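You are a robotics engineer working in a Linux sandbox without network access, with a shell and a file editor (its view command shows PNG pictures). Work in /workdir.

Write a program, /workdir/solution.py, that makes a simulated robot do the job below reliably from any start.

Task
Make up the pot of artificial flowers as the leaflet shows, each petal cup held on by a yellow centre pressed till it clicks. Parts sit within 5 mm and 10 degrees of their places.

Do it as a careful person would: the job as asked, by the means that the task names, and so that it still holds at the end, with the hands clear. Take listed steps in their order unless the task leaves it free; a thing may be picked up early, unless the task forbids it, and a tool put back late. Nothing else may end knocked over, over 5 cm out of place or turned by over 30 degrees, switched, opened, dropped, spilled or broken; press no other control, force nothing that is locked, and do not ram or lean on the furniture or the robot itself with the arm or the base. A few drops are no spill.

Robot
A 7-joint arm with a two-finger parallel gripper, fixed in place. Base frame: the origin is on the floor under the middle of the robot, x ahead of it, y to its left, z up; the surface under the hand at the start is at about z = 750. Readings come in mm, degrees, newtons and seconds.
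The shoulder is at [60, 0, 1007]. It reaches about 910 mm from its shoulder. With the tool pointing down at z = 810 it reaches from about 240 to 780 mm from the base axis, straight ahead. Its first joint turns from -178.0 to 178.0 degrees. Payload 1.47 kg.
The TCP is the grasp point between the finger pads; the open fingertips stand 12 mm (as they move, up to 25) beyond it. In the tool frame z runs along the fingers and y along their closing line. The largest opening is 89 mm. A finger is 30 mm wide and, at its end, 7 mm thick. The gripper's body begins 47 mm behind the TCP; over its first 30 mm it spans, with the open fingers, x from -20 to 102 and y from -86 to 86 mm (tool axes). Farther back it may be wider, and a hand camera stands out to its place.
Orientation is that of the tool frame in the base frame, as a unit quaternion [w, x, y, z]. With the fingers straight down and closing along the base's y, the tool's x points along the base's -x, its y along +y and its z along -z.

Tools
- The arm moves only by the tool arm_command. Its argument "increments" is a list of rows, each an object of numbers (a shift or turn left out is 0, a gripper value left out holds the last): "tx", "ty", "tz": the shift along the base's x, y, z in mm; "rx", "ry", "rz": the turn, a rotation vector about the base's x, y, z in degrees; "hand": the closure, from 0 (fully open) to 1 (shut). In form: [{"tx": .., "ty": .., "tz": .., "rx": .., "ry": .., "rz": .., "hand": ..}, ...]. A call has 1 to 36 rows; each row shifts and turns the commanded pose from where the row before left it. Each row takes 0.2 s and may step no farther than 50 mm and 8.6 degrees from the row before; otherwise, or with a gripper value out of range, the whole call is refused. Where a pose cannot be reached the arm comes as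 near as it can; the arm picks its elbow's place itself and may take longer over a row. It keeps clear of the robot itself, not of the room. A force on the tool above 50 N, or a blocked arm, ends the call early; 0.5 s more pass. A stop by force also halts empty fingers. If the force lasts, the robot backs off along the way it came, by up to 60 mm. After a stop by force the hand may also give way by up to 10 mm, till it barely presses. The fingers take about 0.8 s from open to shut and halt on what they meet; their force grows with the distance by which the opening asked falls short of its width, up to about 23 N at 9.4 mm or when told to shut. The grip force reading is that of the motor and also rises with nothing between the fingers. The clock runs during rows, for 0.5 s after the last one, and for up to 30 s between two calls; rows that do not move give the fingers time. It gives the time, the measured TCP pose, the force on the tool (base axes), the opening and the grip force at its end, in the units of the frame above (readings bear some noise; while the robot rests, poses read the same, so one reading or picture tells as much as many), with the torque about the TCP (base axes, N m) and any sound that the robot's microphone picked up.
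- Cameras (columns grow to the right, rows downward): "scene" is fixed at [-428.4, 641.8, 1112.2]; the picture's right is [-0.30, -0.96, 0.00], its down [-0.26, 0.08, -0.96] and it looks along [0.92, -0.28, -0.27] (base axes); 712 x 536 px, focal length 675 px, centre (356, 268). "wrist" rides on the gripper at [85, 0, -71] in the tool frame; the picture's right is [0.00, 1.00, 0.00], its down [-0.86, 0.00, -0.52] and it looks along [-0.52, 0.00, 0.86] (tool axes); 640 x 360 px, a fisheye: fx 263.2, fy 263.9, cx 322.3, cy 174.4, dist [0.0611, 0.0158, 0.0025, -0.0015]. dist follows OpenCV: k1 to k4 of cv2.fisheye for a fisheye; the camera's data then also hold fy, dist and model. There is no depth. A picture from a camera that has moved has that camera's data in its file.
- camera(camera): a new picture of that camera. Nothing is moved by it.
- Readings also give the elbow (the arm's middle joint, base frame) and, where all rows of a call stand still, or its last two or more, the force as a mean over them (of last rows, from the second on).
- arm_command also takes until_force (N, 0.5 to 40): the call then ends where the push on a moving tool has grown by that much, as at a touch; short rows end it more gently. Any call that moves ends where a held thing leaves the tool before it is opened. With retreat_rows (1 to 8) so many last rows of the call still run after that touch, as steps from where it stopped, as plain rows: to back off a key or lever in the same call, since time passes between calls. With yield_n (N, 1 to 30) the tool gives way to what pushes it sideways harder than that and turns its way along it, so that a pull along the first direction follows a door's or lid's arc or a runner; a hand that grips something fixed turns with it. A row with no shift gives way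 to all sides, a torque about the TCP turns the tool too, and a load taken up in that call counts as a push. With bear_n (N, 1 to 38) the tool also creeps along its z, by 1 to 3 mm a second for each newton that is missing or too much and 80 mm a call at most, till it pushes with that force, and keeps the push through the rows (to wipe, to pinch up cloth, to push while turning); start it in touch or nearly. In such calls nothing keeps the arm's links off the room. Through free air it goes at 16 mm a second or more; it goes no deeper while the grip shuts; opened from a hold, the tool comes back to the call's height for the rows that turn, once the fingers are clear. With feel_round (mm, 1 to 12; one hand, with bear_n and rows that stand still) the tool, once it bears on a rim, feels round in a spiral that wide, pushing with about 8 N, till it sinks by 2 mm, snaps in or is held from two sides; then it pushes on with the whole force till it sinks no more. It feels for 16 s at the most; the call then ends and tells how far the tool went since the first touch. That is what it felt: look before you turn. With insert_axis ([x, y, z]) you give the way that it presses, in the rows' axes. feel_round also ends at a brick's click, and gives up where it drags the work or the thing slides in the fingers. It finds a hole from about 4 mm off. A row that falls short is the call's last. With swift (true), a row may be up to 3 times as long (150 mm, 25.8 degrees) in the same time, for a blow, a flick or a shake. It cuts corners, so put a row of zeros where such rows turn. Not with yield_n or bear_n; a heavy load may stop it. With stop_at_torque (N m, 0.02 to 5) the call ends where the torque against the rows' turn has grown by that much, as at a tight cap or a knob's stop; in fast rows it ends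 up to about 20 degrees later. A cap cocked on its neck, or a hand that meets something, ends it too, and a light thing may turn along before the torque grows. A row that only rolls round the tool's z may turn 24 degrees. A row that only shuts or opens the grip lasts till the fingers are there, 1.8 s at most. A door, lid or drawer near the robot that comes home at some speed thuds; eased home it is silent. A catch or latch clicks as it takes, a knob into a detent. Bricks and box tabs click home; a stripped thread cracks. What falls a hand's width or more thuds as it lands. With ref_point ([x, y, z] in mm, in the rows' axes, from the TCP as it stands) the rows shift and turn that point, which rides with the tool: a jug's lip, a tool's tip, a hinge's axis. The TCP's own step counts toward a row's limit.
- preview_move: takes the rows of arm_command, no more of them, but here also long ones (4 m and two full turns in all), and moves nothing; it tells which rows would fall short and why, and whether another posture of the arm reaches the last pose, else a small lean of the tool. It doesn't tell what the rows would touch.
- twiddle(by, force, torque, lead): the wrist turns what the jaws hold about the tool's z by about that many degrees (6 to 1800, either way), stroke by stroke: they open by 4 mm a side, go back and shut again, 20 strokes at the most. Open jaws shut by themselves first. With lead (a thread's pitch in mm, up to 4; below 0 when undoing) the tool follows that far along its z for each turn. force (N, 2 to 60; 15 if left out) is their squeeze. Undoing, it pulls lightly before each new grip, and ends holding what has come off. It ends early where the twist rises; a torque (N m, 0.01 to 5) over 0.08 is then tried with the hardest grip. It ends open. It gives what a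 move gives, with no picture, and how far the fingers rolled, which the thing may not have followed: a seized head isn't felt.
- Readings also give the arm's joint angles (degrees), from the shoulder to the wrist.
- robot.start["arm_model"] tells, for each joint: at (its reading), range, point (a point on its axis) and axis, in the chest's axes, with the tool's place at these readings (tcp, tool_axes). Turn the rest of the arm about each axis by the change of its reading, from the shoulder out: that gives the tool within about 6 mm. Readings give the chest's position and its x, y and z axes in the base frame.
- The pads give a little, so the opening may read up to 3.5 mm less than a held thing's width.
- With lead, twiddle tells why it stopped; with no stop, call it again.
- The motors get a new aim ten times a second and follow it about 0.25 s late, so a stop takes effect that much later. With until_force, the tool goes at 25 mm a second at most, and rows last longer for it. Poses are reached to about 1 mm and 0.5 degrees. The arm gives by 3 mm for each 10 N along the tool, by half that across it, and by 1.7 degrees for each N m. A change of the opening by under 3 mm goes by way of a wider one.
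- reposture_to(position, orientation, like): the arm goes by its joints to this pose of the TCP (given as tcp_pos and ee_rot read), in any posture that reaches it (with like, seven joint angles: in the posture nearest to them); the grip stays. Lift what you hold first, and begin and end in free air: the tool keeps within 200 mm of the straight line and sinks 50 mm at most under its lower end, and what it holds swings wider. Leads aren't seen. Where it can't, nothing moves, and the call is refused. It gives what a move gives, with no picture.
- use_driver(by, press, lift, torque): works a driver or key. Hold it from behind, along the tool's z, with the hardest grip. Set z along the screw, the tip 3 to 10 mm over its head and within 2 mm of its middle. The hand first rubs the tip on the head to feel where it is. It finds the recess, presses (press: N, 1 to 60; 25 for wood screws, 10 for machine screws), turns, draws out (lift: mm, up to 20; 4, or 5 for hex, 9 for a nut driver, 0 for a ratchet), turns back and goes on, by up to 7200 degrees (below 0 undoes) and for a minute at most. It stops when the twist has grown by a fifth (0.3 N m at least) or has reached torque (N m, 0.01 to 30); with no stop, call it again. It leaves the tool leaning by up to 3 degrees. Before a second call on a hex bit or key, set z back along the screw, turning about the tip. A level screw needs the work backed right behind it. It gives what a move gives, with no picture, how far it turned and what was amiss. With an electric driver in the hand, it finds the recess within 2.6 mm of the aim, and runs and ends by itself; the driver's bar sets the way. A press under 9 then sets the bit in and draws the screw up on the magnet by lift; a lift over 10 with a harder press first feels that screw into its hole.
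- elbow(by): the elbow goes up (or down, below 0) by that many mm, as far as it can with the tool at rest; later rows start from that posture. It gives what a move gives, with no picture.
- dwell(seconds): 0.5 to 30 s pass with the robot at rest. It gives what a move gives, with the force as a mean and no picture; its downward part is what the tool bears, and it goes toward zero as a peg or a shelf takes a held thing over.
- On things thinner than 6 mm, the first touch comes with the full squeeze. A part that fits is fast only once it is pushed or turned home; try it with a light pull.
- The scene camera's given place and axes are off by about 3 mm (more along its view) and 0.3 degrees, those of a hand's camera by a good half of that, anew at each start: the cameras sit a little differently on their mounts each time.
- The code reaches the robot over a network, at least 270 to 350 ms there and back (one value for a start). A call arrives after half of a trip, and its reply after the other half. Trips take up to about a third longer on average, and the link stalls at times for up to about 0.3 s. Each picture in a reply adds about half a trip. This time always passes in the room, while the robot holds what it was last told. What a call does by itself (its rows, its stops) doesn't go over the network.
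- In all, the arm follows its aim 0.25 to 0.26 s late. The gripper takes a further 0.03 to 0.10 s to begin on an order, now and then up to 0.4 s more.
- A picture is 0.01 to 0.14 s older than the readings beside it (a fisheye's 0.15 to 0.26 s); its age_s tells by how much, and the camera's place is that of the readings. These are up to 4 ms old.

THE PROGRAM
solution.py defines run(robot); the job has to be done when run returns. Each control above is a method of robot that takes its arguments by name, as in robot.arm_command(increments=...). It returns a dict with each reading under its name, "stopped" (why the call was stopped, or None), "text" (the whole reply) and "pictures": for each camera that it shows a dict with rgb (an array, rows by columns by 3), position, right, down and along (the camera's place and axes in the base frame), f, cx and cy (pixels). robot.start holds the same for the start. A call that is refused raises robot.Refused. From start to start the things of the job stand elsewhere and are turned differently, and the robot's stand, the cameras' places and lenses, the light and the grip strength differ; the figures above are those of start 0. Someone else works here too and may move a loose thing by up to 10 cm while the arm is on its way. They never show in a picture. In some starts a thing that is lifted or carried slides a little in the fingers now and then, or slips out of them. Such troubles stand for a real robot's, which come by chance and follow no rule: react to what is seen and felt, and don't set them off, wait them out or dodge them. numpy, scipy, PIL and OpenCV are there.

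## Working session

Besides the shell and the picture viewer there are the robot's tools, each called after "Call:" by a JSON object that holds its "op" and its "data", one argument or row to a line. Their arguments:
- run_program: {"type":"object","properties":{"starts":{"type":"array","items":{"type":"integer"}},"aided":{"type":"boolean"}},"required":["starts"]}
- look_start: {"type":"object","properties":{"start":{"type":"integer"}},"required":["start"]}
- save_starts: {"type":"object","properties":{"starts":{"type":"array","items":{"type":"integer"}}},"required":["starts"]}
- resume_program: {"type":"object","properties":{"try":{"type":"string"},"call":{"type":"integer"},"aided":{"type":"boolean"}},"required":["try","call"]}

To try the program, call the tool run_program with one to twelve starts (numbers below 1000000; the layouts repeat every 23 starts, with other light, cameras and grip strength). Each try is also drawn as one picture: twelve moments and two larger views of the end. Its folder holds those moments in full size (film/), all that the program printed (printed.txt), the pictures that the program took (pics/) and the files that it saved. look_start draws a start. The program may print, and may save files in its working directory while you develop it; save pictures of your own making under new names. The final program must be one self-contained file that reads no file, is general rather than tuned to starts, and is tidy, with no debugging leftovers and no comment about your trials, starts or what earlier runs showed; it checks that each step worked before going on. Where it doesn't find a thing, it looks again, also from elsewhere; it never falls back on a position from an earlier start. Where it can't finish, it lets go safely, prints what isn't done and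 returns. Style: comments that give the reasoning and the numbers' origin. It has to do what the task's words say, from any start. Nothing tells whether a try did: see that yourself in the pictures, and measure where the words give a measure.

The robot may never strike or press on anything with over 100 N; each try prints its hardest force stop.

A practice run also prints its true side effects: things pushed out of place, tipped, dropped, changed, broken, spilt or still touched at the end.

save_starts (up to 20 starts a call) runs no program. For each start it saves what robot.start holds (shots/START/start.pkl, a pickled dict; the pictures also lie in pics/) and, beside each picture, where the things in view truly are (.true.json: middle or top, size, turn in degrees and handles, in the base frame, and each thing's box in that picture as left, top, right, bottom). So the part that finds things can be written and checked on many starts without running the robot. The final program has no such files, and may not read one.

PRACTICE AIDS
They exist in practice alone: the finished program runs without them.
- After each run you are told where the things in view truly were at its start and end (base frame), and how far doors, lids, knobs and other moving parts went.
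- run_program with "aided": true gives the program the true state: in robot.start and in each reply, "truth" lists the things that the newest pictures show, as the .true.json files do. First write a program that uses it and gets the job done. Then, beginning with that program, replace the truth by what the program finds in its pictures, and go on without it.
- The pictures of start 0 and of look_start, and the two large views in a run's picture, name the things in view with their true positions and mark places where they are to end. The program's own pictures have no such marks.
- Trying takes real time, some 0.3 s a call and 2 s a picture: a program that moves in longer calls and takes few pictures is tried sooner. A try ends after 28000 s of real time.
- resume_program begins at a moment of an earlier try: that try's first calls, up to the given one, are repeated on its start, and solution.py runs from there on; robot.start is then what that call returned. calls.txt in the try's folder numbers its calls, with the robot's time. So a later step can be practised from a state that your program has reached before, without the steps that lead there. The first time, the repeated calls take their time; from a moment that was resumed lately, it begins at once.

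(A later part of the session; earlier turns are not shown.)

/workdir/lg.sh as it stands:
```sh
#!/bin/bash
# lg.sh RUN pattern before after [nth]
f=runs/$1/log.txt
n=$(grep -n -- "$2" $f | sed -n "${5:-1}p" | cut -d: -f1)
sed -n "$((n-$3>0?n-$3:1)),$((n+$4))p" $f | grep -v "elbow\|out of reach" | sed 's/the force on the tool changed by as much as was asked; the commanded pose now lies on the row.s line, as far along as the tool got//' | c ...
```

Call:
{"op": "run_program", "data": {
  "starts": [13,8,9,21],
  "aided": true
}}

```text
start 13: the program ran to its end; ended at 1435 s after 586 calls; force stops 0; side effects: none; picture: runs/032_start13/film.png
truly, at the start (base frame, mm): square pot middle [344.0, 492.0, 791.0], turned -44.0 degrees; stem block middle [199.0, 404.0, 775.0], turned -89.0 degrees; flower stem middle [309.0, 629.0, 825.0], turned -44.0 degrees; petal cup middle [416.0, 391.0, 770.0], turned -47.0 degrees; flower stem middle [269.0, 667.0, 825.0], turned -44.0 degrees; petal cup middle [458.0, 301.0, 770.0], turned -149.0 degrees; flower stem middle [230.0, 705.0, 825.0], turned -44.0 degrees; petal cup middle [269.0, 319.0, 770.0], turned -6.0 degrees; flower stem middle [190.0, 743.0, 825.0], turned -44.0 degrees; petal cup middle [326.0, 260.0, 770.0], turned 87.0 degrees; leaf sprig middle [206.0, 563.0, 788.0], turned 175.0 degrees; leaf sprig middle [69.0, 682.0, 768.0], turned 133.0 degrees; leaf sprig middle [462.0, 548.0, 768.0], turned 125.0 degrees; leaf sprig middle [172.0, 526.0, 773.0], turned 41.0 degrees; bud spike middle [501.0, 425.0, 848.0], turned -44.0 degrees; flower centre middle [616.0, 377.0, 770.0], turned 56.0 degrees
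truly, at the end (base frame, mm): square pot middle [344.0, 492.0, 791.0], turned -44.0 degrees; stem block middle [344.0, 493.0, 819.0], turned -134.0 degrees; flower stem middle [366.0, 516.0, 870.0], turned 11.0 degrees; petal cup middle [382.0, 456.0, 927.0], turned 123.0 degrees; flower stem middle [367.0, 471.0, 870.0], turned -108.0 degrees; petal cup middle [308.0, 454.0, 927.0], turned -68.0 degrees; flower stem middle [322.0, 469.0, 870.0], turned 48.0 degrees; petal cup middle [307.0, 530.0, 927.0], turned 153.0 degrees; flower stem middle [321.0, 515.0, 870.0], turned -31.0 degrees; petal cup middle [380.0, 531.0, 927.0], turned 69.0 degrees; leaf sprig middle [384.0, 494.0, 855.0], turned 129.0 degrees; leaf sprig middle [304.0, 492.0, 855.0], turned -48.0 degrees; leaf sprig middle [345.0, 453.0, 855.0], turned 53.0 degrees; leaf sprig middle [343.0, 533.0, 855.0], turned 145.0 degrees; bud spike middle [341.0, 494.0, 896.0], turned 143.0 degrees; flower centre middle [381.0, 532.0, 933.0], turned 140.0 degrees
The pot of flowers is made up.

start 8: the program crashed; ended at 3330 s after 1006 calls; force stops 1, the hardest at 50 N; side effects: posy spike is still touched; picture: runs/032_start8/film.png
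truly, at the start (base frame, mm): square pot middle [313.0, 433.0, 791.0], turned 139.0 degrees; stem block middle [212.0, 369.0, 775.0], turned -16.0 degrees; flower stem middle [292.0, 586.0, 825.0], turned -43.0 degrees; petal cup middle [363.0, 320.0, 770.0], turned -43.0 degrees; flower stem middle [252.0, 624.0, 825.0], turned -43.0 degrees; petal cup middle [425.0, 261.0, 770.0], turned -43.0 degrees; flower stem middle [213.0, 662.0, 825.0], turned -43.0 degrees; petal cup middle [269.0, 306.0, 770.0], turned 110.0 degrees; flower stem middle [173.0, 700.0, 825.0], turned -43.0 degrees; petal cup middle [322.0, 231.0, 770.0], turned 133.0 degrees; leaf sprig middle [91.0, 567.0, 773.0], turned 75.0 degrees; leaf sprig middle [393.0, 563.0, 768.0], turned 170.0 degrees; leaf sprig middle [197.0, 578.0, 773.0], turned 139.0 degrees; leaf sprig middle [28.0, 522.0, 773.0], turned -165.0 degrees; bud spike middle [485.0, 383.0, 848.0], turned -43.0 degrees; flower centre middle [607.0, 342.0, 770.0], turned -151.0 degrees
truly, at the end (base frame, mm): square pot middle [313.0, 433.0, 791.0], turned 139.0 degrees; stem block middle [314.0, 433.0, 819.0], turned -40.0 degrees; flower stem middle [334.0, 458.0, 870.0], turned 15.0 degrees; petal cup middle [353.0, 398.0, 927.0], turned -38.0 degrees; flower stem middle [337.0, 412.0, 870.0], turned -98.0 degrees; petal cup middle [349.0, 475.0, 928.0], turned 50.0 degrees; flower stem middle [289.0, 453.0, 870.0], turned 128.0 degrees; petal cup middle [278.0, 394.0, 927.0], turned 136.0 degrees; flower stem middle [292.0, 409.0, 870.0], turned 14.0 degrees; petal cup middle [273.0, 466.0, 927.0], turned -20.0 degrees; leaf sprig middle [274.0, 429.0, 855.0], turned -36.0 degrees; leaf sprig middle [317.0, 393.0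, 856.0], turned -54.0 degrees; leaf sprig middle [353.0, 437.0, 855.0], turned 139.0 degrees; leaf sprig middle [310.0, 473.0, 855.0], turned -166.0 degrees; bud spike middle [307.0, 440.0, 945.0], turned 4.0 degrees; flower centre middle [359.0, 488.0, 928.0], turned -17.0 degrees
Setback: the pot is not to be seen.
Setback: the robot refused a move (it found no way there; nothing moved).
Setback: the pot is not to be seen.
Setback: the robot refused a move (it found no way there; nothing moved).
Setback: the pot is not to be seen.
Setback: the pot is not to be seen.
Setback: the robot refused a move (it found no way there; nothing moved).
Setback: the robot refused a move (it found no way there; nothing moved).
Setback: the pot is not to be seen.
Setback: the pot is not to be seen.
Setback: the pot is not to be seen.
Setback: the robot refused a move (it found no way there; nothing moved).
Setback: the pot is not to be seen.
drill too long

start 9: the program ran to its end; ended at 1422 s after 602 calls; force stops 0; side effects: none; picture: runs/032_start9/film.png
truly, at the start (base frame, mm): square pot middle [436.0, 354.0, 791.0], turned -43.0 degrees; stem block middle [314.0, 261.0, 775.0], turned 153.0 degrees; flower stem middle [399.0, 491.0, 825.0], turned -43.0 degrees; petal cup middle [473.0, 200.0, 770.0], turned 59.0 degrees; flower stem middle [358.0, 528.0, 825.0], turned -43.0 degrees; petal cup middle [535.0, 167.0, 770.0], turned -43.0 degrees; flower stem middle [318.0, 566.0, 825.0], turned -43.0 degrees; petal cup middle [383.0, 105.0, 764.0], turned -141.0 degrees; flower stem middle [278.0, 603.0, 825.0], turned -43.0 degrees; petal cup middle [478.0, 56.0, 770.0], turned -165.0 degrees; leaf sprig middle [306.0, 497.0, 773.0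], turned 151.0 degrees; leaf sprig middle [275.0, 540.0, 775.0], turned 84.0 degrees; leaf sprig middle [260.0, 307.0, 780.0], turned 179.0 degrees; leaf sprig middle [119.0, 430.0, 773.0], turned -127.0 degrees; bud spike middle [594.0, 289.0, 848.0], turned -43.0 degrees; flower centre middle [675.0, 246.0, 770.0], turned -160.0 degrees
truly, at the end (base frame, mm): square pot middle [436.0, 354.0, 791.0], turned -43.0 degrees; stem block middle [435.0, 354.0, 819.0], turned 137.0 degrees; flower stem middle [456.0, 378.0, 870.0], turned 95.0 degrees; petal cup middle [398.0, 317.0, 927.0], turned -30.0 degrees; flower stem middle [458.0, 333.0, 870.0], turned -115.0 degrees; petal cup middle [469.0, 393.0, 927.0], turned 81.0 degrees; flower stem middle [412.0, 376.0, 870.0], turned 125.0 degrees; petal cup middle [474.0, 319.0, 927.0], turned -72.0 degrees; flower stem middle [413.0, 331.0, 870.0], turned 5.0 degrees; petal cup middle [397.0, 391.0, 927.0], turned 58.0 degrees; leaf sprig middle [475.0, 356.0, 855.0], turned 129.0 degrees; leaf sprig middle [436.0, 314.0, 855.0], turned -36.0 degrees; leaf sprig middle [395.0, 353.0, 856.0], turned 51.0 degrees; leaf sprig middle [433.0, 394.0, 855.0], turned -138.0 degrees; bud spike middle [438.0, 354.0, 896.0], turned -11.0 degrees; flower centre middle [475.0, 318.0, 933.0], turned -109.0 degrees
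The pot of flowers is made up.

start 21: the program ran to its end; ended at 1443 s after 622 calls; force stops 0; side effects: none; picture: runs/032_start21/film.png
truly, at the start (base frame, mm): square pot middle [585.0, -33.0, 791.0], turned -53.0 degrees; stem block middle [392.0, -91.0, 775.0], turned -136.0 degrees; flower stem middle [584.0, 60.0, 825.0], turned -90.0 degrees; petal cup middle [479.0, -174.0, 770.0], turned 147.0 degrees; flower stem middle [584.0, 115.0, 825.0], turned -90.0 degrees; petal cup middle [439.0, -260.0, 770.0], turned -90.0 degrees; flower stem middle [584.0, 170.0, 825.0], turned -90.0 degrees; petal cup middle [377.0, -187.0, 770.0], turned 113.0 degrees; flower stem middle [584.0, 225.0, 825.0], turned -90.0 degrees; petal cup middle [354.0, -260.0, 770.0], turned -90.0 degrees; leaf sprig middle [362.0, 285.0, 768.0], turned -151.0 degrees; leaf sprig middle [316.0, 15.0, 770.0], turned 47.0 degrees; leaf sprig middle [636.0, -142.0, 768.0], turned -58.0 degrees; leaf sprig middle [493.0, 40.0, 792.0], turned -22.0 degrees; bud spike middle [569.0, -220.0, 848.0], turned -90.0 degrees; flower centre middle [662.0, -360.0, 762.0], turned 23.0 degrees
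truly, at the end (base frame, mm): square pot middle [585.0, -33.0, 791.0], turned -53.0 degrees; stem block middle [586.0, -33.0, 819.0], turned -143.0 degrees; flower stem middle [605.0, -58.0, 870.0], turned -97.0 degrees; petal cup middle [627.0, -1.0, 927.0], turned -63.0 degrees; flower stem middle [567.0, -7.0, 870.0], turned -88.0 degrees; petal cup middle [545.0, -66.0, 927.0], turned 65.0 degrees; flower stem middle [611.0, -13.0, 870.0], turned 38.0 degrees; petal cup middle [618.0, -74.0, 927.0], turned -178.0 degrees; flower stem middle [561.0, -53.0, 870.0], turned 2.0 degrees; petal cup middle [554.0, 9.0, 927.0], turned -30.0 degrees; leaf sprig middle [592.0, 7.0, 855.0], turned 142.0 degrees; leaf sprig middle [546.0, -28.0, 855.0], turned -54.0 degrees; leaf sprig middle [580.0, -72.0, 856.0], turned 132.0 degrees; leaf sprig middle [625.0, -38.0, 855.0], turned -150.0 degrees; bud spike middle [587.0, -31.0, 896.0], turned -101.0 degrees; flower centre middle [628.0, 0.0, 933.0], turned 11.0 degrees
Setback: the petal cup is not where it was taken to be.
The pot of flowers is made up.
```

```bash
cd /workdir; grep -h "nudge\|make way\|put down\| met " runs/032_start[89]/log.txt | head -24 | cut -c1-150; echo; W=170 ./lg.sh 032_start8 "pot is not to be seen" 42 6 1; grep -n "50 N\|above" runs/032_start8/log.txt | cut -c1-200
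```

```text
c127 p38 put down leaf sprig [68.2 533.4 764.1] 78.00 at [-0.4 1.0 -1.7] True
c152 p44 INJECT make way <stem [252.6 624.7 824.3] t0.6 b-78 s0.76>
c152 p44 make way <stem [252.6 624.7 824.3] t0.6 b-78 s0.76> 0.00 inf
c168 p47 put down flower stem [57.4 567.8 760.8] 88.00 at [-1.0 0.0 -1.2] True
c179 p51 nudge 6.41 6.00 54.00 [8.8 35.9 57.8] [0.6 -0.8 -0.0] 20.00 4.74
c183 p51 nudged 34.54 False [-0.7 0.5 0.1]
c202 p54 put down leaf sprig [478.1 125.1 764.1] 78.00 at [0.1 1.0 -1.3] True
c395 p108 INJECT make way <spike [484.9 383.1 848.2] t0.4 b-100 s0.72>
c395 p108 make way <spike [484.9 383.1 848.2] t0.4 b-100 s0.72> 0.00 inf
c409 p111 put down bud spike [260.9 401.1 761.5] 88.00 at [-0.1 0.3 -0.7] True
c543 p145 put down flower centre [383.0 256.0 759.5] 0.00 at [0.3 -0.7 0.0] True
c679 p180 put down bud spike [320.4 366.1 761.5] 88.00 at [-0.2 0.3 8.0] True
c720 p190 put down bud spike [320.4 366.1 761.5] 88.00 at [-0.2 0.0 1.8] True
c759 p200 put down bud spike [320.4 366.1 761.5] 88.00 at [0.5 -0.5 1.4] True
c802 p210 put down bud spike [258.1 351.4 761.5] 88.00 at [0.2 -0.4 0.0] True
c866 p227 put down bud spike [258.1 351.4 761.5] 88.00 at [0.1 -0.4 -0.6] True
c903 p237 put down bud spike [320.4 366.1 761.5] 88.00 at [0.0 0.0 -0.3] True
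c944 p247 put down bud spike [258.1 351.4 761.5] 88.00 at [0.5 -0.7 -0.4] True
c979 p257 put down bud spike [511.0 261.1 761.5] 88.00 at [-0.2 -0.1 -0.4] True
c121 p36 put down leaf sprig [429.0 144.6 764.1] 78.00 at [-0.5 -0.2 2.5] True
c144 p42 INJECT make way <stem [357.3 528.6 824.4] t0.9 b-66 s0.74>
c144 p42 make way <stem [357.3 528.6 824.4] t0.9 b-66 s0.74> 0.00 inf
c159 p45 put down flower stem [170.8 457.6 760.8] 88.00 at [0.0 -0.0 -3.3] True
c170 p49 nudge 5.22 6.00 54.00 [8.6 35.8 57.7] [0.7 -0.7 -0.0] 20.00 4.73

c629 p166    >> (stops so far: 1, the hardest at 50 N)
c630 p166    >> (stops so far: 1, the hardest at 50 N stopped in row 5: )
c630 p166 push bud spike foot [2.7 -0.7 25.0] force [-1.1 1.3 0.8] True ()
c631 p166    >> (stops so far: 1, the hardest at 50 N)
c632 p166    >> (stops so far: 1, the hardest at 50 N)
c634 p167    >> (stops so far: 1, the hardest at 50 N)
c635 p167    >> (stops so far: 1, the hardest at 50 N)
c636 p168 track <holes [313.6 431.6 819.0] t0.0 b49 s1.00> [0.1 -1.3 0.0] -0.01 0.95 1
c637 p168    >> (stops so far: 1, the hardest at 50 N)
c639 p169    >> (stops so far: 1, the hardest at 50 N)
c640 p169    >> (stops so far: 1, the hardest at 50 N)
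c641 p169    >> (stops so far: 1, the hardest at 50 N)
c642 p169    >> (stops so far: 1, the hardest at 50 N stopped in row 5: )
c642 p169 push bud spike foot [-2.2 0.4 25.0] force [-1.0 0.4 0.2] True ()
c643 p169    >> (stops so far: 1, the hardest at 50 N)
c644 p169    >> (stops so far: 1, the hardest at 50 N)
c645 p170 held <spike [196.0 451.1 934.3] t20.2 b-44 s0.79> foot [-40.8 0.4 34.4] turn 20.37 (0.42 0.79) shows 0.76
c646 p170    >> (heard: pop stops so far: 1, the hardest at 50 N)
c647 p171 track <holes [311.6 431.9 819.0] t0.0 b48 s0.02> [-1.9 -1.0 0.0] -0.05 0.01 1
c648 p171    >> (stops so far: 1, the hardest at 50 N)
c649 p172 track <holes [313.9 432.7 819.0] t0.0 b49 s1.00> [0.4 -0.2 0.0] 0.02 0.99 1
c650 p172    >> (stops so far: 1, the hardest at 50 N)
c651 p173 track <holes [314.3 431.7 819.0] t0.0 b49 s0.00> [0.8 -1.2 0.0] 0.04 -0.09 1
c652 p173    >> (stops so far: 1, the hardest at 50 N stopped in row 5: )
c652 p173 push bud spike foot [2.2 1.6 35.5] force [0.6 -0.7 0.2] True ()
c653 p173    >> (stops so far: 1, the hardest at 50 N)
c654 p173    >> (stops so far: 1, the hardest at 50 N)
c655 p174 track <holes [316.1 437.0 819.0] t0.0 b49 s0.10> [2.5 4.0 0.0] 0.60 -0.10 1
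c656 p174    >> (stops so far: 1, the hardest at 50 N)
c657 p175 track <holes [314.0 433.4 819.0] t0.0 b49 s1.00> [0.5 0.4 0.0] -0.03 0.99 1
c658 p175    >> (stops so far: 1, the hardest at 50 N)
c659 p176 track <holes [307.6 440.3 819.0] t0.0 b50 s0.75> [-5.9 7.4 0.0] 1.22 -0.11 1
c660 p176    >> (stops so far: 1, the hardest at 50 N stopped in row 6: )
c660 p176 push bud spike foot [2.3 -3.2 34.8] force [0.5 0.6 -1.9] True ()
c661 p176    >> (stops so far: 1, the hardest at 50 N)
c662 p176    >> (stops so far: 1, the hardest at 50 N)
c663 p177 track <holes [314.5 441.0 819.0] t0.0 b50 s0.18> [6.9 0.7 0.0] 0.04 -0.11 1
c664 p177    >> (stops so far: 1, the hardest at 50 N)
c665 p178 track <holes [309.9 443.5 819.0] t0.0 b50 s0.01> [2.3 3.1 0.0] 0.16 -0.12 1
c666 p178    >> (stops so far: 1, the hardest at 50 N)
c668 p179    >> (stops so far: 1, the hardest at 50 N)
c669 p180 find pot <pot [314.3 433.7 791.0] t0.0 b49 s0.34>
c669 p180 PRINT Setback: the pot is not to be seen.
c671 p180 PRINT Setback: the robot refused a move (it found no way there; nothing moved).
c673 p180    >> (stops so far: 1, the hardest at 50 N)
c674 p180    >> (stops so far: 1, the hardest at 50 N)
228:c596 p156    >> (stops so far: 1, the hardest at 50 N stopped in row 9: the force on the tool passed its limit at 50 N (the readings are from after the stop); the commanded pose is now the measure
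230:c597 p156    >> (stops so far: 1, the hardest at 50 N)
231:c598 p156    >> (stops so far: 1, the hardest at 50 N)
232:c599 p156    >> (stops so far: 1, the hardest at 50 N)
233:c600 p156    >> (stops so far: 1, the hardest at 50 N)
234:c602 p157    >> (stops so far: 1, the hardest at 50 N)
236:c604 p158    >> (stops so far: 1, the hardest at 50 N)
237:c605 p158    >> (stops so far: 1, the hardest at 50 N)
238:c607 p159    >> (stops so far: 1, the hardest at 50 N)
239:c608 p159    >> (stops so far: 1, the hardest at 50 N stopped in row 7: the force on the tool changed by as much as was asked; the commanded pose now lies on the row's line, as far along as the to
241:c609 p159    >> (stops so far: 1, the hardest at 50 N)
242:c610 p159    >> (stops so far: 1, the hardest at 50 N)
244:c612 p160    >> (stops so far: 1, the hardest at 50 N)
245:c614 p161    >> (stops so far: 1, the hardest at 50 N)
247:c616 p162    >> (stops so far: 1, the hardest at 50 N)
248:c618 p163    >> (stops so far: 1, the hardest at 50 N)
249:c619 p163    >> (stops so far: 1, the hardest at 50 N stopped in row 5: the force on the tool changed by as much as was asked; the commanded pose now lies on the row's line, as far along as the to
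251:c620 p163    >> (stops so far: 1, the hardest at 50 N)
252:c621 p163    >> (stops so far: 1, the hardest at 50 N)
253:c623 p164    >> (stops so far: 1, the hardest at 50 N)
255:c625 p165    >> (stops so far: 1, the hardest at 50 N)
256:c627 p166    >> (stops so far: 1, the hardest at 50 N)
257:c628 p166    >> (stops so far: 1, the hardest at 50 N)
258:c629 p166    >> (stops so far: 1, the hardest at 50 N)
259:c630 p166    >> (stops so far: 1, the hardest at 50 N stopped in row 5: the force on the tool changed by as much as was asked; the commanded pose now lies on the row's line, as far along as the to
261:c631 p166    >> (stops so far: 1, the hardest at 50 N)
262:c632 p166    >> (stops so far: 1, the hardest at 50 N)
263:c634 p167    >> (stops so far: 1, the hardest at 50 N)
264:c635 p167    >> (stops so far: 1, the hardest at 50 N)
266:c637 p168    >> (stops so far: 1, the hardest at 50 N)
267:c639 p169    >> (stops so far: 1, the hardest at 50 N)
268:c640 p169    >> (stops so far: 1, the hardest at 50 N)
269:c641 p169    >> (stops so far: 1, the hardest at 50 N)
270:c642 p169    >> (stops so far: 1, the hardest at 50 N stopped in row 5: the force on the tool changed by as much as was asked; the commanded pose now lies on the row's line, as far along as the to
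272:c643 p169    >> (stops so far: 1, the hardest at 50 N)
273:c644 p169    >> (stops so far: 1, the hardest at 50 N)
275:c646 p170    >> (heard: pop stops so far: 1, the hardest at 50 N)
277:c648 p171    >> (stops so far: 1, the hardest at 50 N)
279:c650 p172    >> (stops so far: 1, the hardest at 50 N)
281:c652 p173    >> (stops so far: 1, the hardest at 50 N stopped in row 5: the force on the tool changed by as much as was asked; the commanded pose now lies on the row's line, as far along as the to
283:c653 p173    >> (stops so far: 1, the hardest at 50 N)
284:c654 p173    >> (stops so far: 1, the hardest at 50 N)
286:c656 p174    >> (stops so far: 1, the hardest at 50 N)
288:c658 p175    >> (stops so far: 1, the hardest at 50 N)
290:c660 p176    >> (stops so far: 1, the hardest at 50 N stopped in row 6: the force on the tool changed by as much as was asked; the commanded pose now lies on the row's line, as far along as the to
292:c661 p176    >> (stops so far: 1, the hardest at 50 N)
293:c662 p176    >> (stops so far: 1, the hardest at 50 N)
295:c664 p177    >> (stops so far: 1, the hardest at 50 N)
297:c666 p178    >> (stops so far: 1, the hardest at 50 N)
298:c668 p179    >> (stops so far: 1, the hardest at 50 N)
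301:c670 p180    >> (out of reach, approached as far as the arm can: row 3 (row 3: the arm is stretched; short by 30.0 mm and 0.0 degrees) stops so far: 1, the hardest at 50 N)
302:c671 p180    >> (out of reach, approached as far as the arm can: row 1 (row 1: the arm is stretched; short by 13.0 mm and 0.0 degrees) stops so far: 1, the hardest at 50 N)
304:c672 p180    >> (out of reach, approached as far as the arm can: row 1 (row 1: the arm is stretched; short by 13.0 mm and 0.0 degrees) stops so far: 1, the hardest at 50 N)
305:c673 p180    >> (stops so far: 1, the hardest at 50 N)
306:c674 p180    >> (stops so far: 1, the hardest at 50 N)
307:c675 p180    >> (stops so far: 1, the hardest at 50 N)
308:c676 p180    >> (stops so far: 1, the hardest at 50 N)
309:c677 p180    >> (stops so far: 1, the hardest at 50 N)
310:c678 p180    >> (stops so far: 1, the hardest at 50 N)
311:c679 p180    >> (stops so far: 1, the hardest at 50 N stopped in row 2: the force on the tool changed by as much as was asked; the commanded pose now lies on the row's line, as far along as the to
313:c680 p180    >> (heard: thud stops so far: 1, the hardest at 50 N)
314:c681 p180    >> (stops so far: 1, the hardest at 50 N)
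315:c682 p180    >> (stops so far: 1, the hardest at 50 N)
316:c683 p180    >> (stops so far: 1, the hardest at 50 N)
317:c685 p181    >> (stops so far: 1, the hardest at 50 N)
320:c687 p182    >> (stops so far: 1, the hardest at 50 N)
321:c689 p183    >> (stops so far: 1, the hardest at 50 N)
324:c691 p184    >> (stops so far: 1, the hardest at 50 N)
325:c692 p184    >> (stops so far: 1, the hardest at 50 N)
326:c693 p184    >> (stops so far: 1, the hardest at 50 N)
328:c695 p185    >> (stops so far: 1, the hardest at 50 N)
329:c696 p185    >> (stops so far: 1, the hardest at 50 N)
330:c697 p185    >> (stops so far: 1, the hardest at 50 N)
332:c698 p185    >> (stops so far: 1, the hardest at 50 N)
333:c699 p185    >> (stops so far: 1, the hardest at 50 N)
335:c701 p186    >> (stops so far: 1, the hardest at 50 N)
336:c702 p186    >> (stops so far: 1, the hardest at 50 N)
338:c704 p187    >> (stops so far: 1, the hardest at 50 N)
339:c705 p187    >> (stops so far: 1, the hardest at 50 N)
341:c707 p188    >> (stops so far: 1, the hardest at 50 N)
342:c709 p189    >> (stops so far: 1, the hardest at 50 N)
345:c711 p190    >> (out of reach, approached as far as the arm can: row 3 (row 3: the arm is stretched; short by 25.0 mm and 0.0 degrees) stops so far: 1, the hardest at 50 N)
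346:c712 p190    >> (out of reach, approached as far as the arm can: row 1 (row 1: the arm is stretched; short by 13.0 mm and 0.0 degrees) stops so far: 1, the hardest at 50 N)
348:c713 p190    >> (out of reach, approached as far as the arm can: row 1 (row 1: the arm is stretched; short by 13.0 mm and 0.0 degrees) stops so far: 1, the hardest at 50 N)
349:c714 p190    >> (stops so far: 1, the hardest at 50 N)
350:c715 p190    >> (stops so far: 1, the hardest at 50 N)
351:c716 p190    >> (stops so far: 1, the hardest at 50 N)
352:c717 p190    >> (stops so far: 1, the hardest at 50 N)
353:c718 p190    >> (stops so far: 1, the hardest at 50 N)
354:c719 p190    >> (stops so far: 1, the hardest at 50 N)
355:c720 p190    >> (stops so far: 1, the hardest at 50 N stopped in row 8: the force on the tool changed by as much as was asked; the commanded pose now lies on the row's line, as far along as the to
357:c721 p190    >> (stops so far: 1, the hardest at 50 N)
358:c722 p190    >> (stops so far: 1, the hardest at 50 N)
359:c723 p190    >> (stops so far: 1, the hardest at 50 N)
360:c724 p190    >> (stops so far: 1, the hardest at 50 N)
361:c726 p191    >> (stops so far: 1, the hardest at 50 N)
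364:c728 p192    >> (stops so far: 1, the hardest at 50 N)
365:c730 p193    >> (stops so far: 1, the hardest at 50 N)
368:c732 p194    >> (stops so far: 1, the hardest at 50 N)
369:c733 p194    >> (stops so far: 1, the hardest at 50 N)
370:c734 p194    >> (stops so far: 1, the hardest at 50 N)
372:c736 p195    >> (stops so far: 1, the hardest at 50 N)
373:c737 p195    >> (stops so far: 1, the hardest at 50 N)
374:c738 p195    >> (stops so far: 1, the hardest at 50 N)
376:c739 p195    >> (stops so far: 1, the hardest at 50 N)
377:c740 p195    >> (stops so far: 1, the hardest at 50 N)
379:c742 p196    >> (stops so far: 1, the hardest at 50 N)
380:c743 p196    >> (stops so far: 1, the hardest at 50 N)
382:c745 p197    >> (stops so far: 1, the hardest at 50 N)
383:c746 p197    >> (stops so far: 1, the hardest at 50 N)
385:c748 p198    >> (stops so far: 1, the hardest at 50 N)
386:c750 p199    >> (stops so far: 1, the hardest at 50 N)
389:c752 p200    >> (out of reach, approached as far as the arm can: row 3 (row 3: the arm is stretched; short by 27.0 mm and 0.0 degrees) stops so far: 1, the hardest at 50 N)
390:c753 p200    >> (out of reach, approached as far as the arm can: row 1 (row 1: the arm is stretched; short by 13.0 mm and 0.0 degrees) stops so far: 1, the hardest at 50 N)
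391:c754 p200    >> (stops so far: 1, the hardest at 50 N)
392:c755 p200    >> (stops so far: 1, the hardest at 50 N)
393:c756 p200    >> (stops so far: 1, the hardest at 50 N)
394:c757 p200    >> (stops so far: 1, the hardest at 50 N)
395:c758 p200    >> (stops so far: 1, the hardest at 50 N)
396:c759 p200    >> (stops so far: 1, the hardest at 50 N stopped in row 8: the force on the tool changed by as much as was asked; the commanded pose now lies on the row's line, as far along as the to
398:c760 p200    >> (stops so far: 1, the hardest at 50 N)
399:c761 p200    >> (stops so far: 1, the hardest at 50 N)
400:c762 p200    >> (stops so far: 1, the hardest at 50 N)
401:c763 p200    >> (stops so far: 1, the hardest at 50 N)
402:c765 p201    >> (stops so far: 1, the hardest at 50 N)
405:c767 p202    >> (stops so far: 1, the hardest at 50 N)
406:c769 p203    >> (stops so far: 1, the hardest at 50 N)
409:c771 p204    >> (stops so far: 1, the hardest at 50 N)
410:c772 p204    >> (stops so far: 1, the hardest at 50 N)
411:c773 p204    >> (stops so far: 1, the hardest at 50 N)
413:c775 p205    >> (stops so far: 1, the hardest at 50 N)
414:c776 p205    >> (stops so far: 1, the hardest at 50 N)
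415:c777 p205    >> (stops so far: 1, the hardest at 50 N)
417:c778 p205    >> (stops so far: 1, the hardest at 50 N)
418:c779 p205    >> (stops so far: 1, the hardest at 50 N)
420:c781 p206    >> (stops so far: 1, the hardest at 50 N)
421:c782 p206    >> (stops so far: 1, the hardest at 50 N)
423:c784 p207    >> (stops so far: 1, the hardest at 50 N)
424:c785 p207    >> (stops so far: 1, the hardest at 50 N)
426:c787 p208    >> (stops so far: 1, the hardest at 50 N)
427:c789 p209    >> (stops so far: 1, the hardest at 50 N)
430:c791 p210    >> (out of reach, approached as far as the arm can: row 3 (row 3: the arm is stretched; short by 30.0 mm and 0.0 degrees) stops so far: 1, the hardest at 50 N)
431:c792 p210    >> (out of reach, approached as far as the arm can: row 1 (row 1: the arm is stretched; short by 13.0 mm and 0.0 degrees) stops so far: 1, the hardest at 50 N)
433:c793 p210    >> (out of reach, approached as far as the arm can: row 1 (row 1: the arm is stretched; short by 13.0 mm and 0.0 degrees) stops so far: 1, the hardest at 50 N)
434:c794 p210    >> (stops so far: 1, the hardest at 50 N)
436:c795 p210    >> (out of reach, approached as far as the arm can: row 1 (row 1: the arm is stretched; short by 13.0 mm and 0.0 degrees) stops so far: 1, the hardest at 50 N)
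437:c796 p210    >> (stops so far: 1, the hardest at 50 N)
438:c797 p210    >> (stops so far: 1, the hardest at 50 N)
439:c798 p210    >> (stops so far: 1, the hardest at 50 N)
440:c799 p210    >> (stops so far: 1, the hardest at 50 N)
441:c800 p210    >> (stops so far: 1, the hardest at 50 N)
442:c801 p210    >> (stops so far: 1, the hardest at 50 N)
443:c802 p210    >> (stops so far: 1, the hardest at 50 N stopped in row 10: the force on the tool changed by as much as was asked; the commanded pose now lies on the row's line, as far along as the t
445:c803 p210    >> (stops so far: 1, the hardest at 50 N)
446:c804 p210    >> (stops so far: 1, the hardest at 50 N)
447:c805 p210    >> (stops so far: 1, the hardest at 50 N)
448:c806 p210    >> (stops so far: 1, the hardest at 50 N)
449:c808 p211    >> (stops so far: 1, the hardest at 50 N)
452:c810 p212    >> (stops so far: 1, the hardest at 50 N)
453:c812 p213    >> (stops so far: 1, the hardest at 50 N)
456:c814 p214    >> (stops so far: 1, the hardest at 50 N)
457:c815 p214    >> (stops so far: 1, the hardest at 50 N)
458:c816 p214    >> (stops so far: 1, the hardest at 50 N)
460:c818 p215    >> (stops so far: 1, the hardest at 50 N)
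461:c819 p215    >> (stops so far: 1, the hardest at 50 N)
463:c820 p215    >> (stops so far: 1, the hardest at 50 N)
465:c822 p216    >> (stops so far: 1, the hardest at 50 N)
466:c823 p216    >> (stops so far: 1, the hardest at 50 N)
468:c825 p217    >> (stops so far: 1, the hardest at 50 N)
469:c826 p217    >> (stops so far: 1, the hardest at 50 N)
471:c828 p218    >> (stops so far: 1, the hardest at 50 N)
472:c829 p218    >> (stops so far: 1, the hardest at 50 N)
474:c831 p219    >> (stops so far: 1, the hardest at 50 N)
475:c832 p219    >> (stops so far: 1, the hardest at 50 N)
476:c833 p219    >> (stops so far: 1, the hardest at 50 N)
477:c834 p219    >> (stops so far: 1, the hardest at 50 N stopped in row 5: the force on the tool changed by as much as was asked; the commanded pose now lies on the row's line, as far along as the to
479:c835 p219    >> (stops so far: 1, the hardest at 50 N)
480:c836 p219    >> (stops so far: 1, the hardest at 50 N)
482:c838 p220    >> (stops so far: 1, the hardest at 50 N)
484:c840 p221    >> (stops so far: 1, the hardest at 50 N)
485:c841 p221    >> (stops so far: 1, the hardest at 50 N)
487:c843 p222    >> (stops so far: 1, the hardest at 50 N)
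488:c844 p222    >> (stops so far: 1, the hardest at 50 N)
490:c846 p223    >> (stops so far: 1, the hardest at 50 N)
491:c847 p223    >> (stops so far: 1, the hardest at 50 N)
492:c848 p223    >> (stops so far: 1, the hardest at 50 N stopped in row 5: the force on the tool changed by as much as was asked; the commanded pose now lies on the row's line, as far along as the to
494:c849 p223    >> (stops so far: 1, the hardest at 50 N)
495:c850 p223    >> (stops so far: 1, the hardest at 50 N)
497:c852 p224    >> (stops so far: 1, the hardest at 50 N)
498:c853 p224    >> (stops so far: 1, the hardest at 50 N)
500:c855 p225    >> (stops so far: 1, the hardest at 50 N)
501:c857 p226    >> (stops so far: 1, the hardest at 50 N)
504:c859 p227    >> (out of reach, approached as far as the arm can: row 3 (row 3: the arm is stretched; short by 28.0 mm and 0.0 degrees) stops so far: 1, the hardest at 50 N)
505:c860 p227    >> (out of reach, approached as far as the arm can: row 1 (row 1: the arm is stretched; short by 13.0 mm and 0.0 degrees) stops so far: 1, the hardest at 50 N)
506:c861 p227    >> (stops so far: 1, the hardest at 50 N)
507:c862 p227    >> (stops so far: 1, the hardest at 50 N)
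508:c863 p227    >> (stops so far: 1, the hardest at 50 N)
509:c864 p227    >> (stops so far: 1, the hardest at 50 N)
510:c865 p227    >> (stops so far: 1, the hardest at 50 N)
511:c866 p227    >> (stops so far: 1, the hardest at 50 N stopped in row 9: the force on the tool changed by as much as was asked; the commanded pose now lies on the row's line, as far along as the to
513:c867 p227    >> (stops so far: 1, the hardest at 50 N)
514:c868 p227    >> (stops so far: 1, the hardest at 50 N)
515:c869 p227    >> (stops so far: 1, the hardest at 50 N)
516:c870 p227    >> (stops so far: 1, the hardest at 50 N)
517:c872 p228    >> (stops so far: 1, the hardest at 50 N)
520:c874 p229    >> (stops so far: 1, the hardest at 50 N)
521:c876 p230    >> (stops so far: 1, the hardest at 50 N)
524:c878 p231    >> (stops so far: 1, the hardest at 50 N)
525:c879 p231    >> (stops so far: 1, the hardest at 50 N)
526:c880 p231    >> (stops so far: 1, the hardest at 50 N)
528:c882 p232    >> (stops so far: 1, the hardest at 50 N)
529:c883 p232    >> (stops so far: 1, the hardest at 50 N)
531:c884 p232    >> (stops so far: 1, the hardest at 50 N)
533:c886 p233    >> (stops so far: 1, the hardest at 50 N)
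534:c887 p233    >> (stops so far: 1, the hardest at 50 N)
536:c889 p234    >> (stops so far: 1, the hardest at 50 N)
537:c890 p234    >> (stops so far: 1, the hardest at 50 N)
539:c892 p235    >> (stops so far: 1, the hardest at 50 N)
540:c894 p236    >> (stops so far: 1, the hardest at 50 N)
543:c896 p237    >> (out of reach, approached as far as the arm can: row 3 (row 3: the arm is stretched; short by 30.0 mm and 0.0 degrees) stops so far: 1, the hardest at 50 N)
544:c897 p237    >> (out of reach, approached as far as the arm can: row 1 (row 1: the arm is stretched; short by 13.0 mm and 0.0 degrees) stops so far: 1, the hardest at 50 N)
545:c898 p237    >> (stops so far: 1, the hardest at 50 N)
546:c899 p237    >> (stops so far: 1, the hardest at 50 N)
547:c900 p237    >> (stops so far: 1, the hardest at 50 N)
548:c901 p237    >> (stops so far: 1, the hardest at 50 N)
549:c902 p237    >> (stops so far: 1, the hardest at 50 N)
550:c903 p237    >> (stops so far: 1, the hardest at 50 N stopped in row 9: the force on the tool changed by as much as was asked; the commanded pose now lies on the row's line, as far along as the to
552:c904 p237    >> (stops so far: 1, the hardest at 50 N)
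553:c905 p237    >> (stops so far: 1, the hardest at 50 N)
554:c906 p237    >> (stops so far: 1, the hardest at 50 N)
555:c907 p237    >> (stops so far: 1, the hardest at 50 N)
556:c909 p238    >> (stops so far: 1, the hardest at 50 N)
559:c911 p239    >> (stops so far: 1, the hardest at 50 N)
560:c913 p240    >> (stops so far: 1, the hardest at 50 N)
563:c915 p241    >> (stops so far: 1, the hardest at 50 N)
564:c916 p241    >> (stops so far: 1, the hardest at 50 N)
565:c917 p241    >> (stops so far: 1, the hardest at 50 N)
567:c919 p242    >> (stops so far: 1, the hardest at 50 N)
568:c920 p242    >> (stops so far: 1, the hardest at 50 N)
569:c921 p242    >> (stops so far: 1, the hardest at 50 N)
571:c922 p242    >> (stops so far: 1, the hardest at 50 N)
572:c923 p242    >> (stops so far: 1, the hardest at 50 N)
574:c925 p243    >> (stops so far: 1, the hardest at 50 N)
575:c926 p243    >> (stops so far: 1, the hardest at 50 N)
577:c928 p244    >> (stops so far: 1, the hardest at 50 N)
578:c929 p244    >> (stops so far: 1, the hardest at 50 N)
580:c931 p245    >> (stops so far: 1, the hardest at 50 N)
581:c933 p246    >> (stops so far: 1, the hardest at 50 N)
584:c935 p247    >> (out of reach, approached as far as the arm can: row 3 (row 3: the arm is stretched; short by 27.0 mm and 0.0 degrees) stops so far: 1, the hardest at 50 N)
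585:c936 p247    >> (out of reach, approached as far as the arm can: row 1 (row 1: the arm is stretched; short by 13.0 mm and 0.0 degrees) stops so far: 1, the hardest at 50 N)
587:c937 p247    >> (out of reach, approached as far as the arm can: row 1 (row 1: the arm is stretched; short by 13.0 mm and 0.0 degrees) stops so far: 1, the hardest at 50 N)
588:c938 p247    >> (stops so far: 1, the hardest at 50 N)
589:c939 p247    >> (stops so far: 1, the hardest at 50 N)
590:c940 p247    >> (stops so far: 1, the hardest at 50 N)
591:c941 p247    >> (stops so far: 1, the hardest at 50 N)
592:c942 p247    >> (stops so far: 1, the hardest at 50 N)
593:c943 p247    >> (stops so far: 1, the hardest at 50 N)
594:c944 p247    >> (stops so far: 1, the hardest at 50 N stopped in row 10: the force on the tool changed by as much as was asked; the commanded pose now lies on the row's line, as far along as the t
596:c945 p247    >> (stops so far: 1, the hardest at 50 N)
597:c946 p247    >> (stops so far: 1, the hardest at 50 N)
598:c947 p247    >> (stops so far: 1, the hardest at 50 N)
599:c948 p247    >> (stops so far: 1, the hardest at 50 N)
600:c950 p248    >> (stops so far: 1, the hardest at 50 N)
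603:c952 p249    >> (stops so far: 1, the hardest at 50 N)
604:c954 p250    >> (stops so far: 1, the hardest at 50 N)
607:c956 p251    >> (stops so far: 1, the hardest at 50 N)
608:c957 p251    >> (stops so far: 1, the hardest at 50 N)
609:c958 p251    >> (stops so far: 1, the hardest at 50 N)
611:c960 p252    >> (stops so far: 1, the hardest at 50 N)
612:c961 p252    >> (stops so far: 1, the hardest at 50 N)
614:c962 p252    >> (stops so far: 1, the hardest at 50 N)
616:c964 p253    >> (stops so far: 1, the hardest at 50 N)
617:c965 p253    >> (stops so far: 1, the hardest at 50 N)
619:c967 p254    >> (stops so far: 1, the hardest at 50 N)
621:c969 p255    >> (stops so far: 1, the hardest at 50 N)
622:c971 p256    >> (stops so far: 1, the hardest at 50 N)
625:c973 p257    >> (stops so far: 1, the hardest at 50 N)
626:c974 p257    >> (stops so far: 1, the hardest at 50 N)
627:c975 p257    >> (stops so far: 1, the hardest at 50 N)
628:c976 p257    >> (stops so far: 1, the hardest at 50 N)
629:c977 p257    >> (stops so far: 1, the hardest at 50 N)
630:c978 p257    >> (stops so far: 1, the hardest at 50 N)
631:c979 p257    >> (stops so far: 1, the hardest at 50 N stopped in row 9: the force on the tool changed by as much as was asked; the commanded pose now lies on the row's line, as far along as the to
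633:c980 p257    >> (stops so far: 1, the hardest at 50 N)
634:c981 p257    >> (stops so far: 1, the hardest at 50 N)
635:c982 p257    >> (stops so far: 1, the hardest at 50 N)
636:c983 p257    >> (stops so far: 1, the hardest at 50 N)
637:c985 p258    >> (stops so far: 1, the hardest at 50 N)
640:c987 p259    >> (stops so far: 1, the hardest at 50 N)
641:c989 p260    >> (stops so far: 1, the hardest at 50 N)
642:c990 p260    >> (stops so far: 1, the hardest at 50 N)
645:c992 p261    >> (stops so far: 1, the hardest at 50 N)
646:c993 p261    >> (stops so far: 1, the hardest at 50 N)
648:c995 p262    >> (stops so far: 1, the hardest at 50 N)
649:c996 p262    >> (stops so far: 1, the hardest at 50 N)
651:c997 p262    >> (stops so far: 1, the hardest at 50 N)
653:c999 p263    >> (stops so far: 1, the hardest at 50 N)
654:c1000 p263    >> (stops so far: 1, the hardest at 50 N)
```

View /workdir/runs/032_start8/film.png

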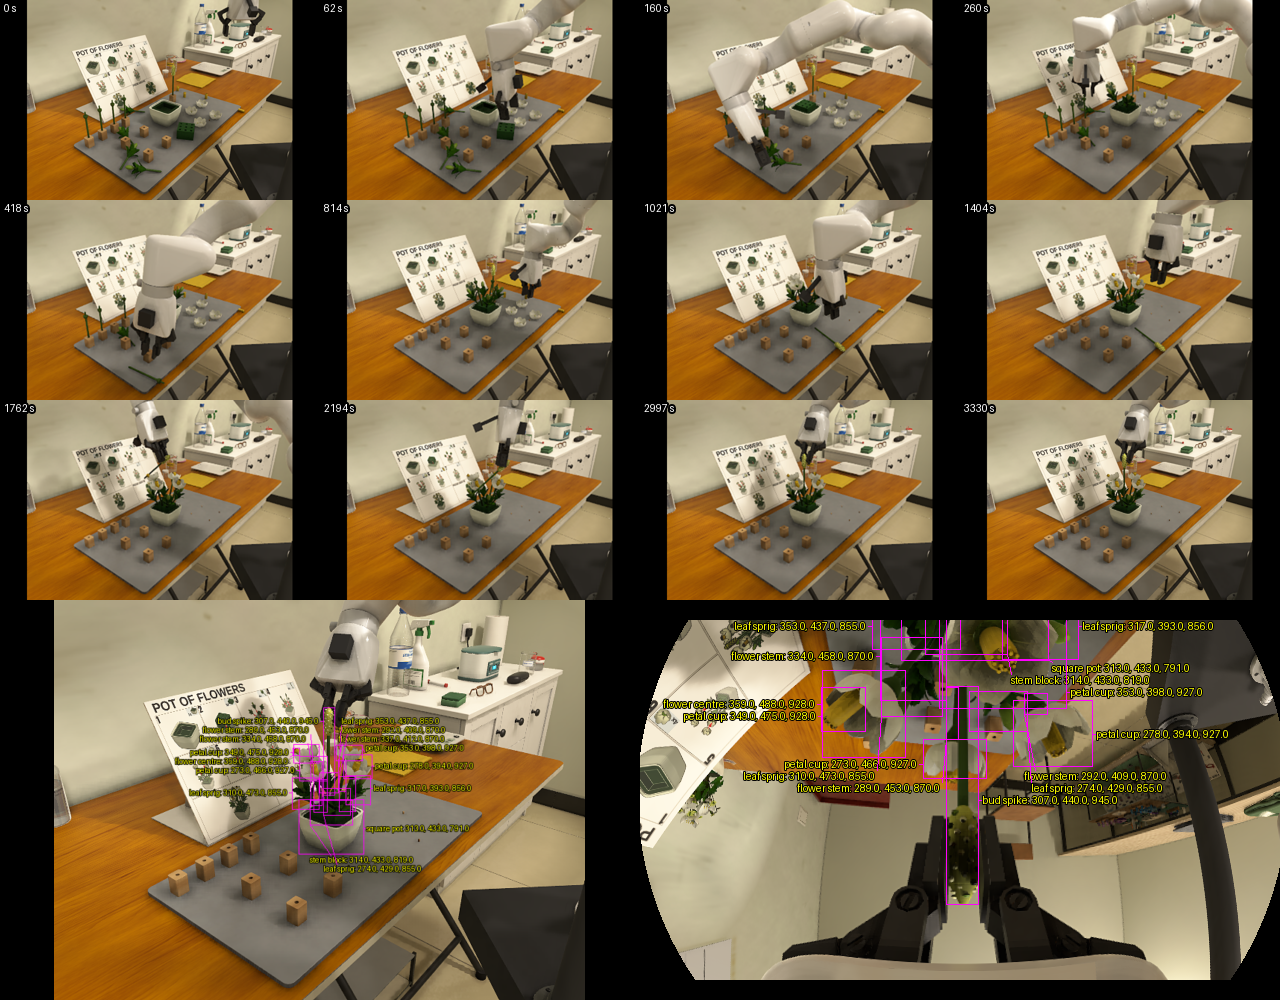

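```bash
cd /workdir; ls; wc -l src/*.py; cat lg.sh; W=220 ./lg.sh 032_start8 "passed its limit" 25 8 | grep -v "stops so far: 1, the hardest at 50 N)" | cut -c1-220
```

```text
__pycache__
build.py
core.py
dev_tail.py
dev_tail_027.txt
e1.py
e10.py
e2.py
e3.py
e4.py
e5.py
e6.py
e7.py
e8.py
e9.py
ed.py
lg.sh
lib0.py
lib1.py
pics
rl.py
runs
shots
sm.py
solution.py
src
src_023
src_026
src_027
src_028
src_029
src_030
src_031
start0
t1.py
t_brute.py
t_cal.py
t_case.py
t_col.py
t_cup.py
t_cupt.py
t_dbg.py
t_dim.py
t_edge.py
t_ends.py
t_find.py
t_fk.py
t_flip.py
t_flo.py
t_hang.py
t_held.py
t_lean.py
t_moved.py
t_near.py
t_plan.py
t_prof.py
t_prof2.py
t_rough.py
t_rough2.py
t_rough3.py
t_route.py
t_show.py
t_spr.py
t_srch.py
t_stand.py
t_stats.py
t_tr.py
t_trk.py
t_v.py
t_wander.py
t_wander2.py
t_zoom.py
tl.py
tools_truth.py
v
   133 src/a_geom.py
   142 src/b_picture.py
   351 src/c_parts.py
    94 src/d_fit.py
   298 src/e_find.py
   227 src/f_arm.py
   592 src/g_worker.py
   435 src/h_job.py
  2272 total
#!/bin/bash
# lg.sh RUN pattern before after [nth]
f=runs/$1/log.txt
n=$(grep -n -- "$2" $f | sed -n "${5:-1}p" | cut -d: -f1)
sed -n "$((n-$3>0?n-$3:1)),$((n+$4))p" $f | grep -v "elbow\|out of reach" | sed 's/the force on the tool changed by as much as was asked; the commanded pose now lies on the row.s line, as far along as the tool got//' | cut -c1-${W:-175}
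c537 p145 grasp (20 35 -11.50 4 14) width 12.60 force [-0.2 0.1 -0.1] err [0.5 0.0 -0.3]
c543 p145 put down flower centre [383.0 256.0 759.5] 0.00 at [0.3 -0.7 0.0] True
c551 p145 travel: reposture True [360.9 245.8 833.2] [352.4 241.3 832.9] (176.30 -24.10 -144.40 116.40 -174.10 -42.20 72.30)
c558 p147 inspect <centre [382.4 255.0 770.5] t0.0 b0 s0.98> moved [-0.6 -0.9 -1.5] scores (0.97 0.99)
c558 p147 fetch <centre [382.4 255.0 770.5] t0.0 b0 s0.98> cost 1.92 1.43 (0.49)
c561 p148 pregrasp <centre [382.4 255.0 770.5] t0.0 b0 s0.98> scores (0.97 0.99 0.99)
c564 p148 grasp (18 -24 -9 4 14) width 12.50 force [0.6 0.3 0.2] err [-0.1 0.1 -0.3]
c566 p149 held <centre [382.5 255.3 795.6] t0.4 b-150 s0.85> foot [-0.1 -0.4 -0.2] turn 0.37 (0.85 0.82) shows 0.85
c570 p151 held <centre [360.9 393.2 969.1] t17.0 b-37 s0.77> foot [0.6 0.4 0.7] turn 0.77 (0.77 0.76) shows 0.77
c570 p151 stem <flower [337.6 413.0 868.5] t18.0 b-38 s0.56> tip moved [1.3 0.5 -0.1] (0.49 0.45)
c576 p151    >> (heard: snap stopped in row 23: )
c576 p151 push flower centre foot [-0.4 -0.5 0.6] force [0.9 -0.8 -1.1] True (heard: snap)
c580 p152 check <centre [355.1 400.1 931.4] t18.6 b-37 s0.72> [1.2 -0.3 -0.4]
c580 p152 == bud spike (0 0)
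c586 p154 inspect <spike [182.4 363.9 763.6] t87.8 b-153 s0.94> moved [-0.2 0.1 -0.5] scores (0.95 0.94)
c586 p154 fetch <spike [182.4 363.9 763.6] t87.8 b-153 s0.94> cost 3.15 0.00 (3.32)
c589 p155 pregrasp <spike [182.4 363.9 763.6] t87.8 b-153 s0.94> scores (0.95 0.94 0.90)
c591 p155 grasp (150 45 -12 4 14) width 14.90 force [0.0 -0.6 -0.6] err [0.5 -0.5 -0.0]
c594 p156 held <spike [158.3 339.6 787.9] t88.2 b-152 s0.80> foot [1.5 -2.0 -0.6] turn 0.89 (0.80 0.82) shows 0.77
c596 p156    >> (stops so far: 1, the hardest at 50 N stopped in row 9: the force on the tool passed its limit at 50 N (the readings are from after the stop); the commanded pose is now the measured one)
c596 p156 travel: reposture True [297.1 449.6 1014.6] [80.3 355.3 779.2] (58.30 6.60 45.70 153.40 -79.80 46.10 146.80)
c603 p158 track <holes [313.0 433.9 819.0] t0.0 b48 s0.99> [-0.5 0.9 0.0] -0.10 0.98 1
```

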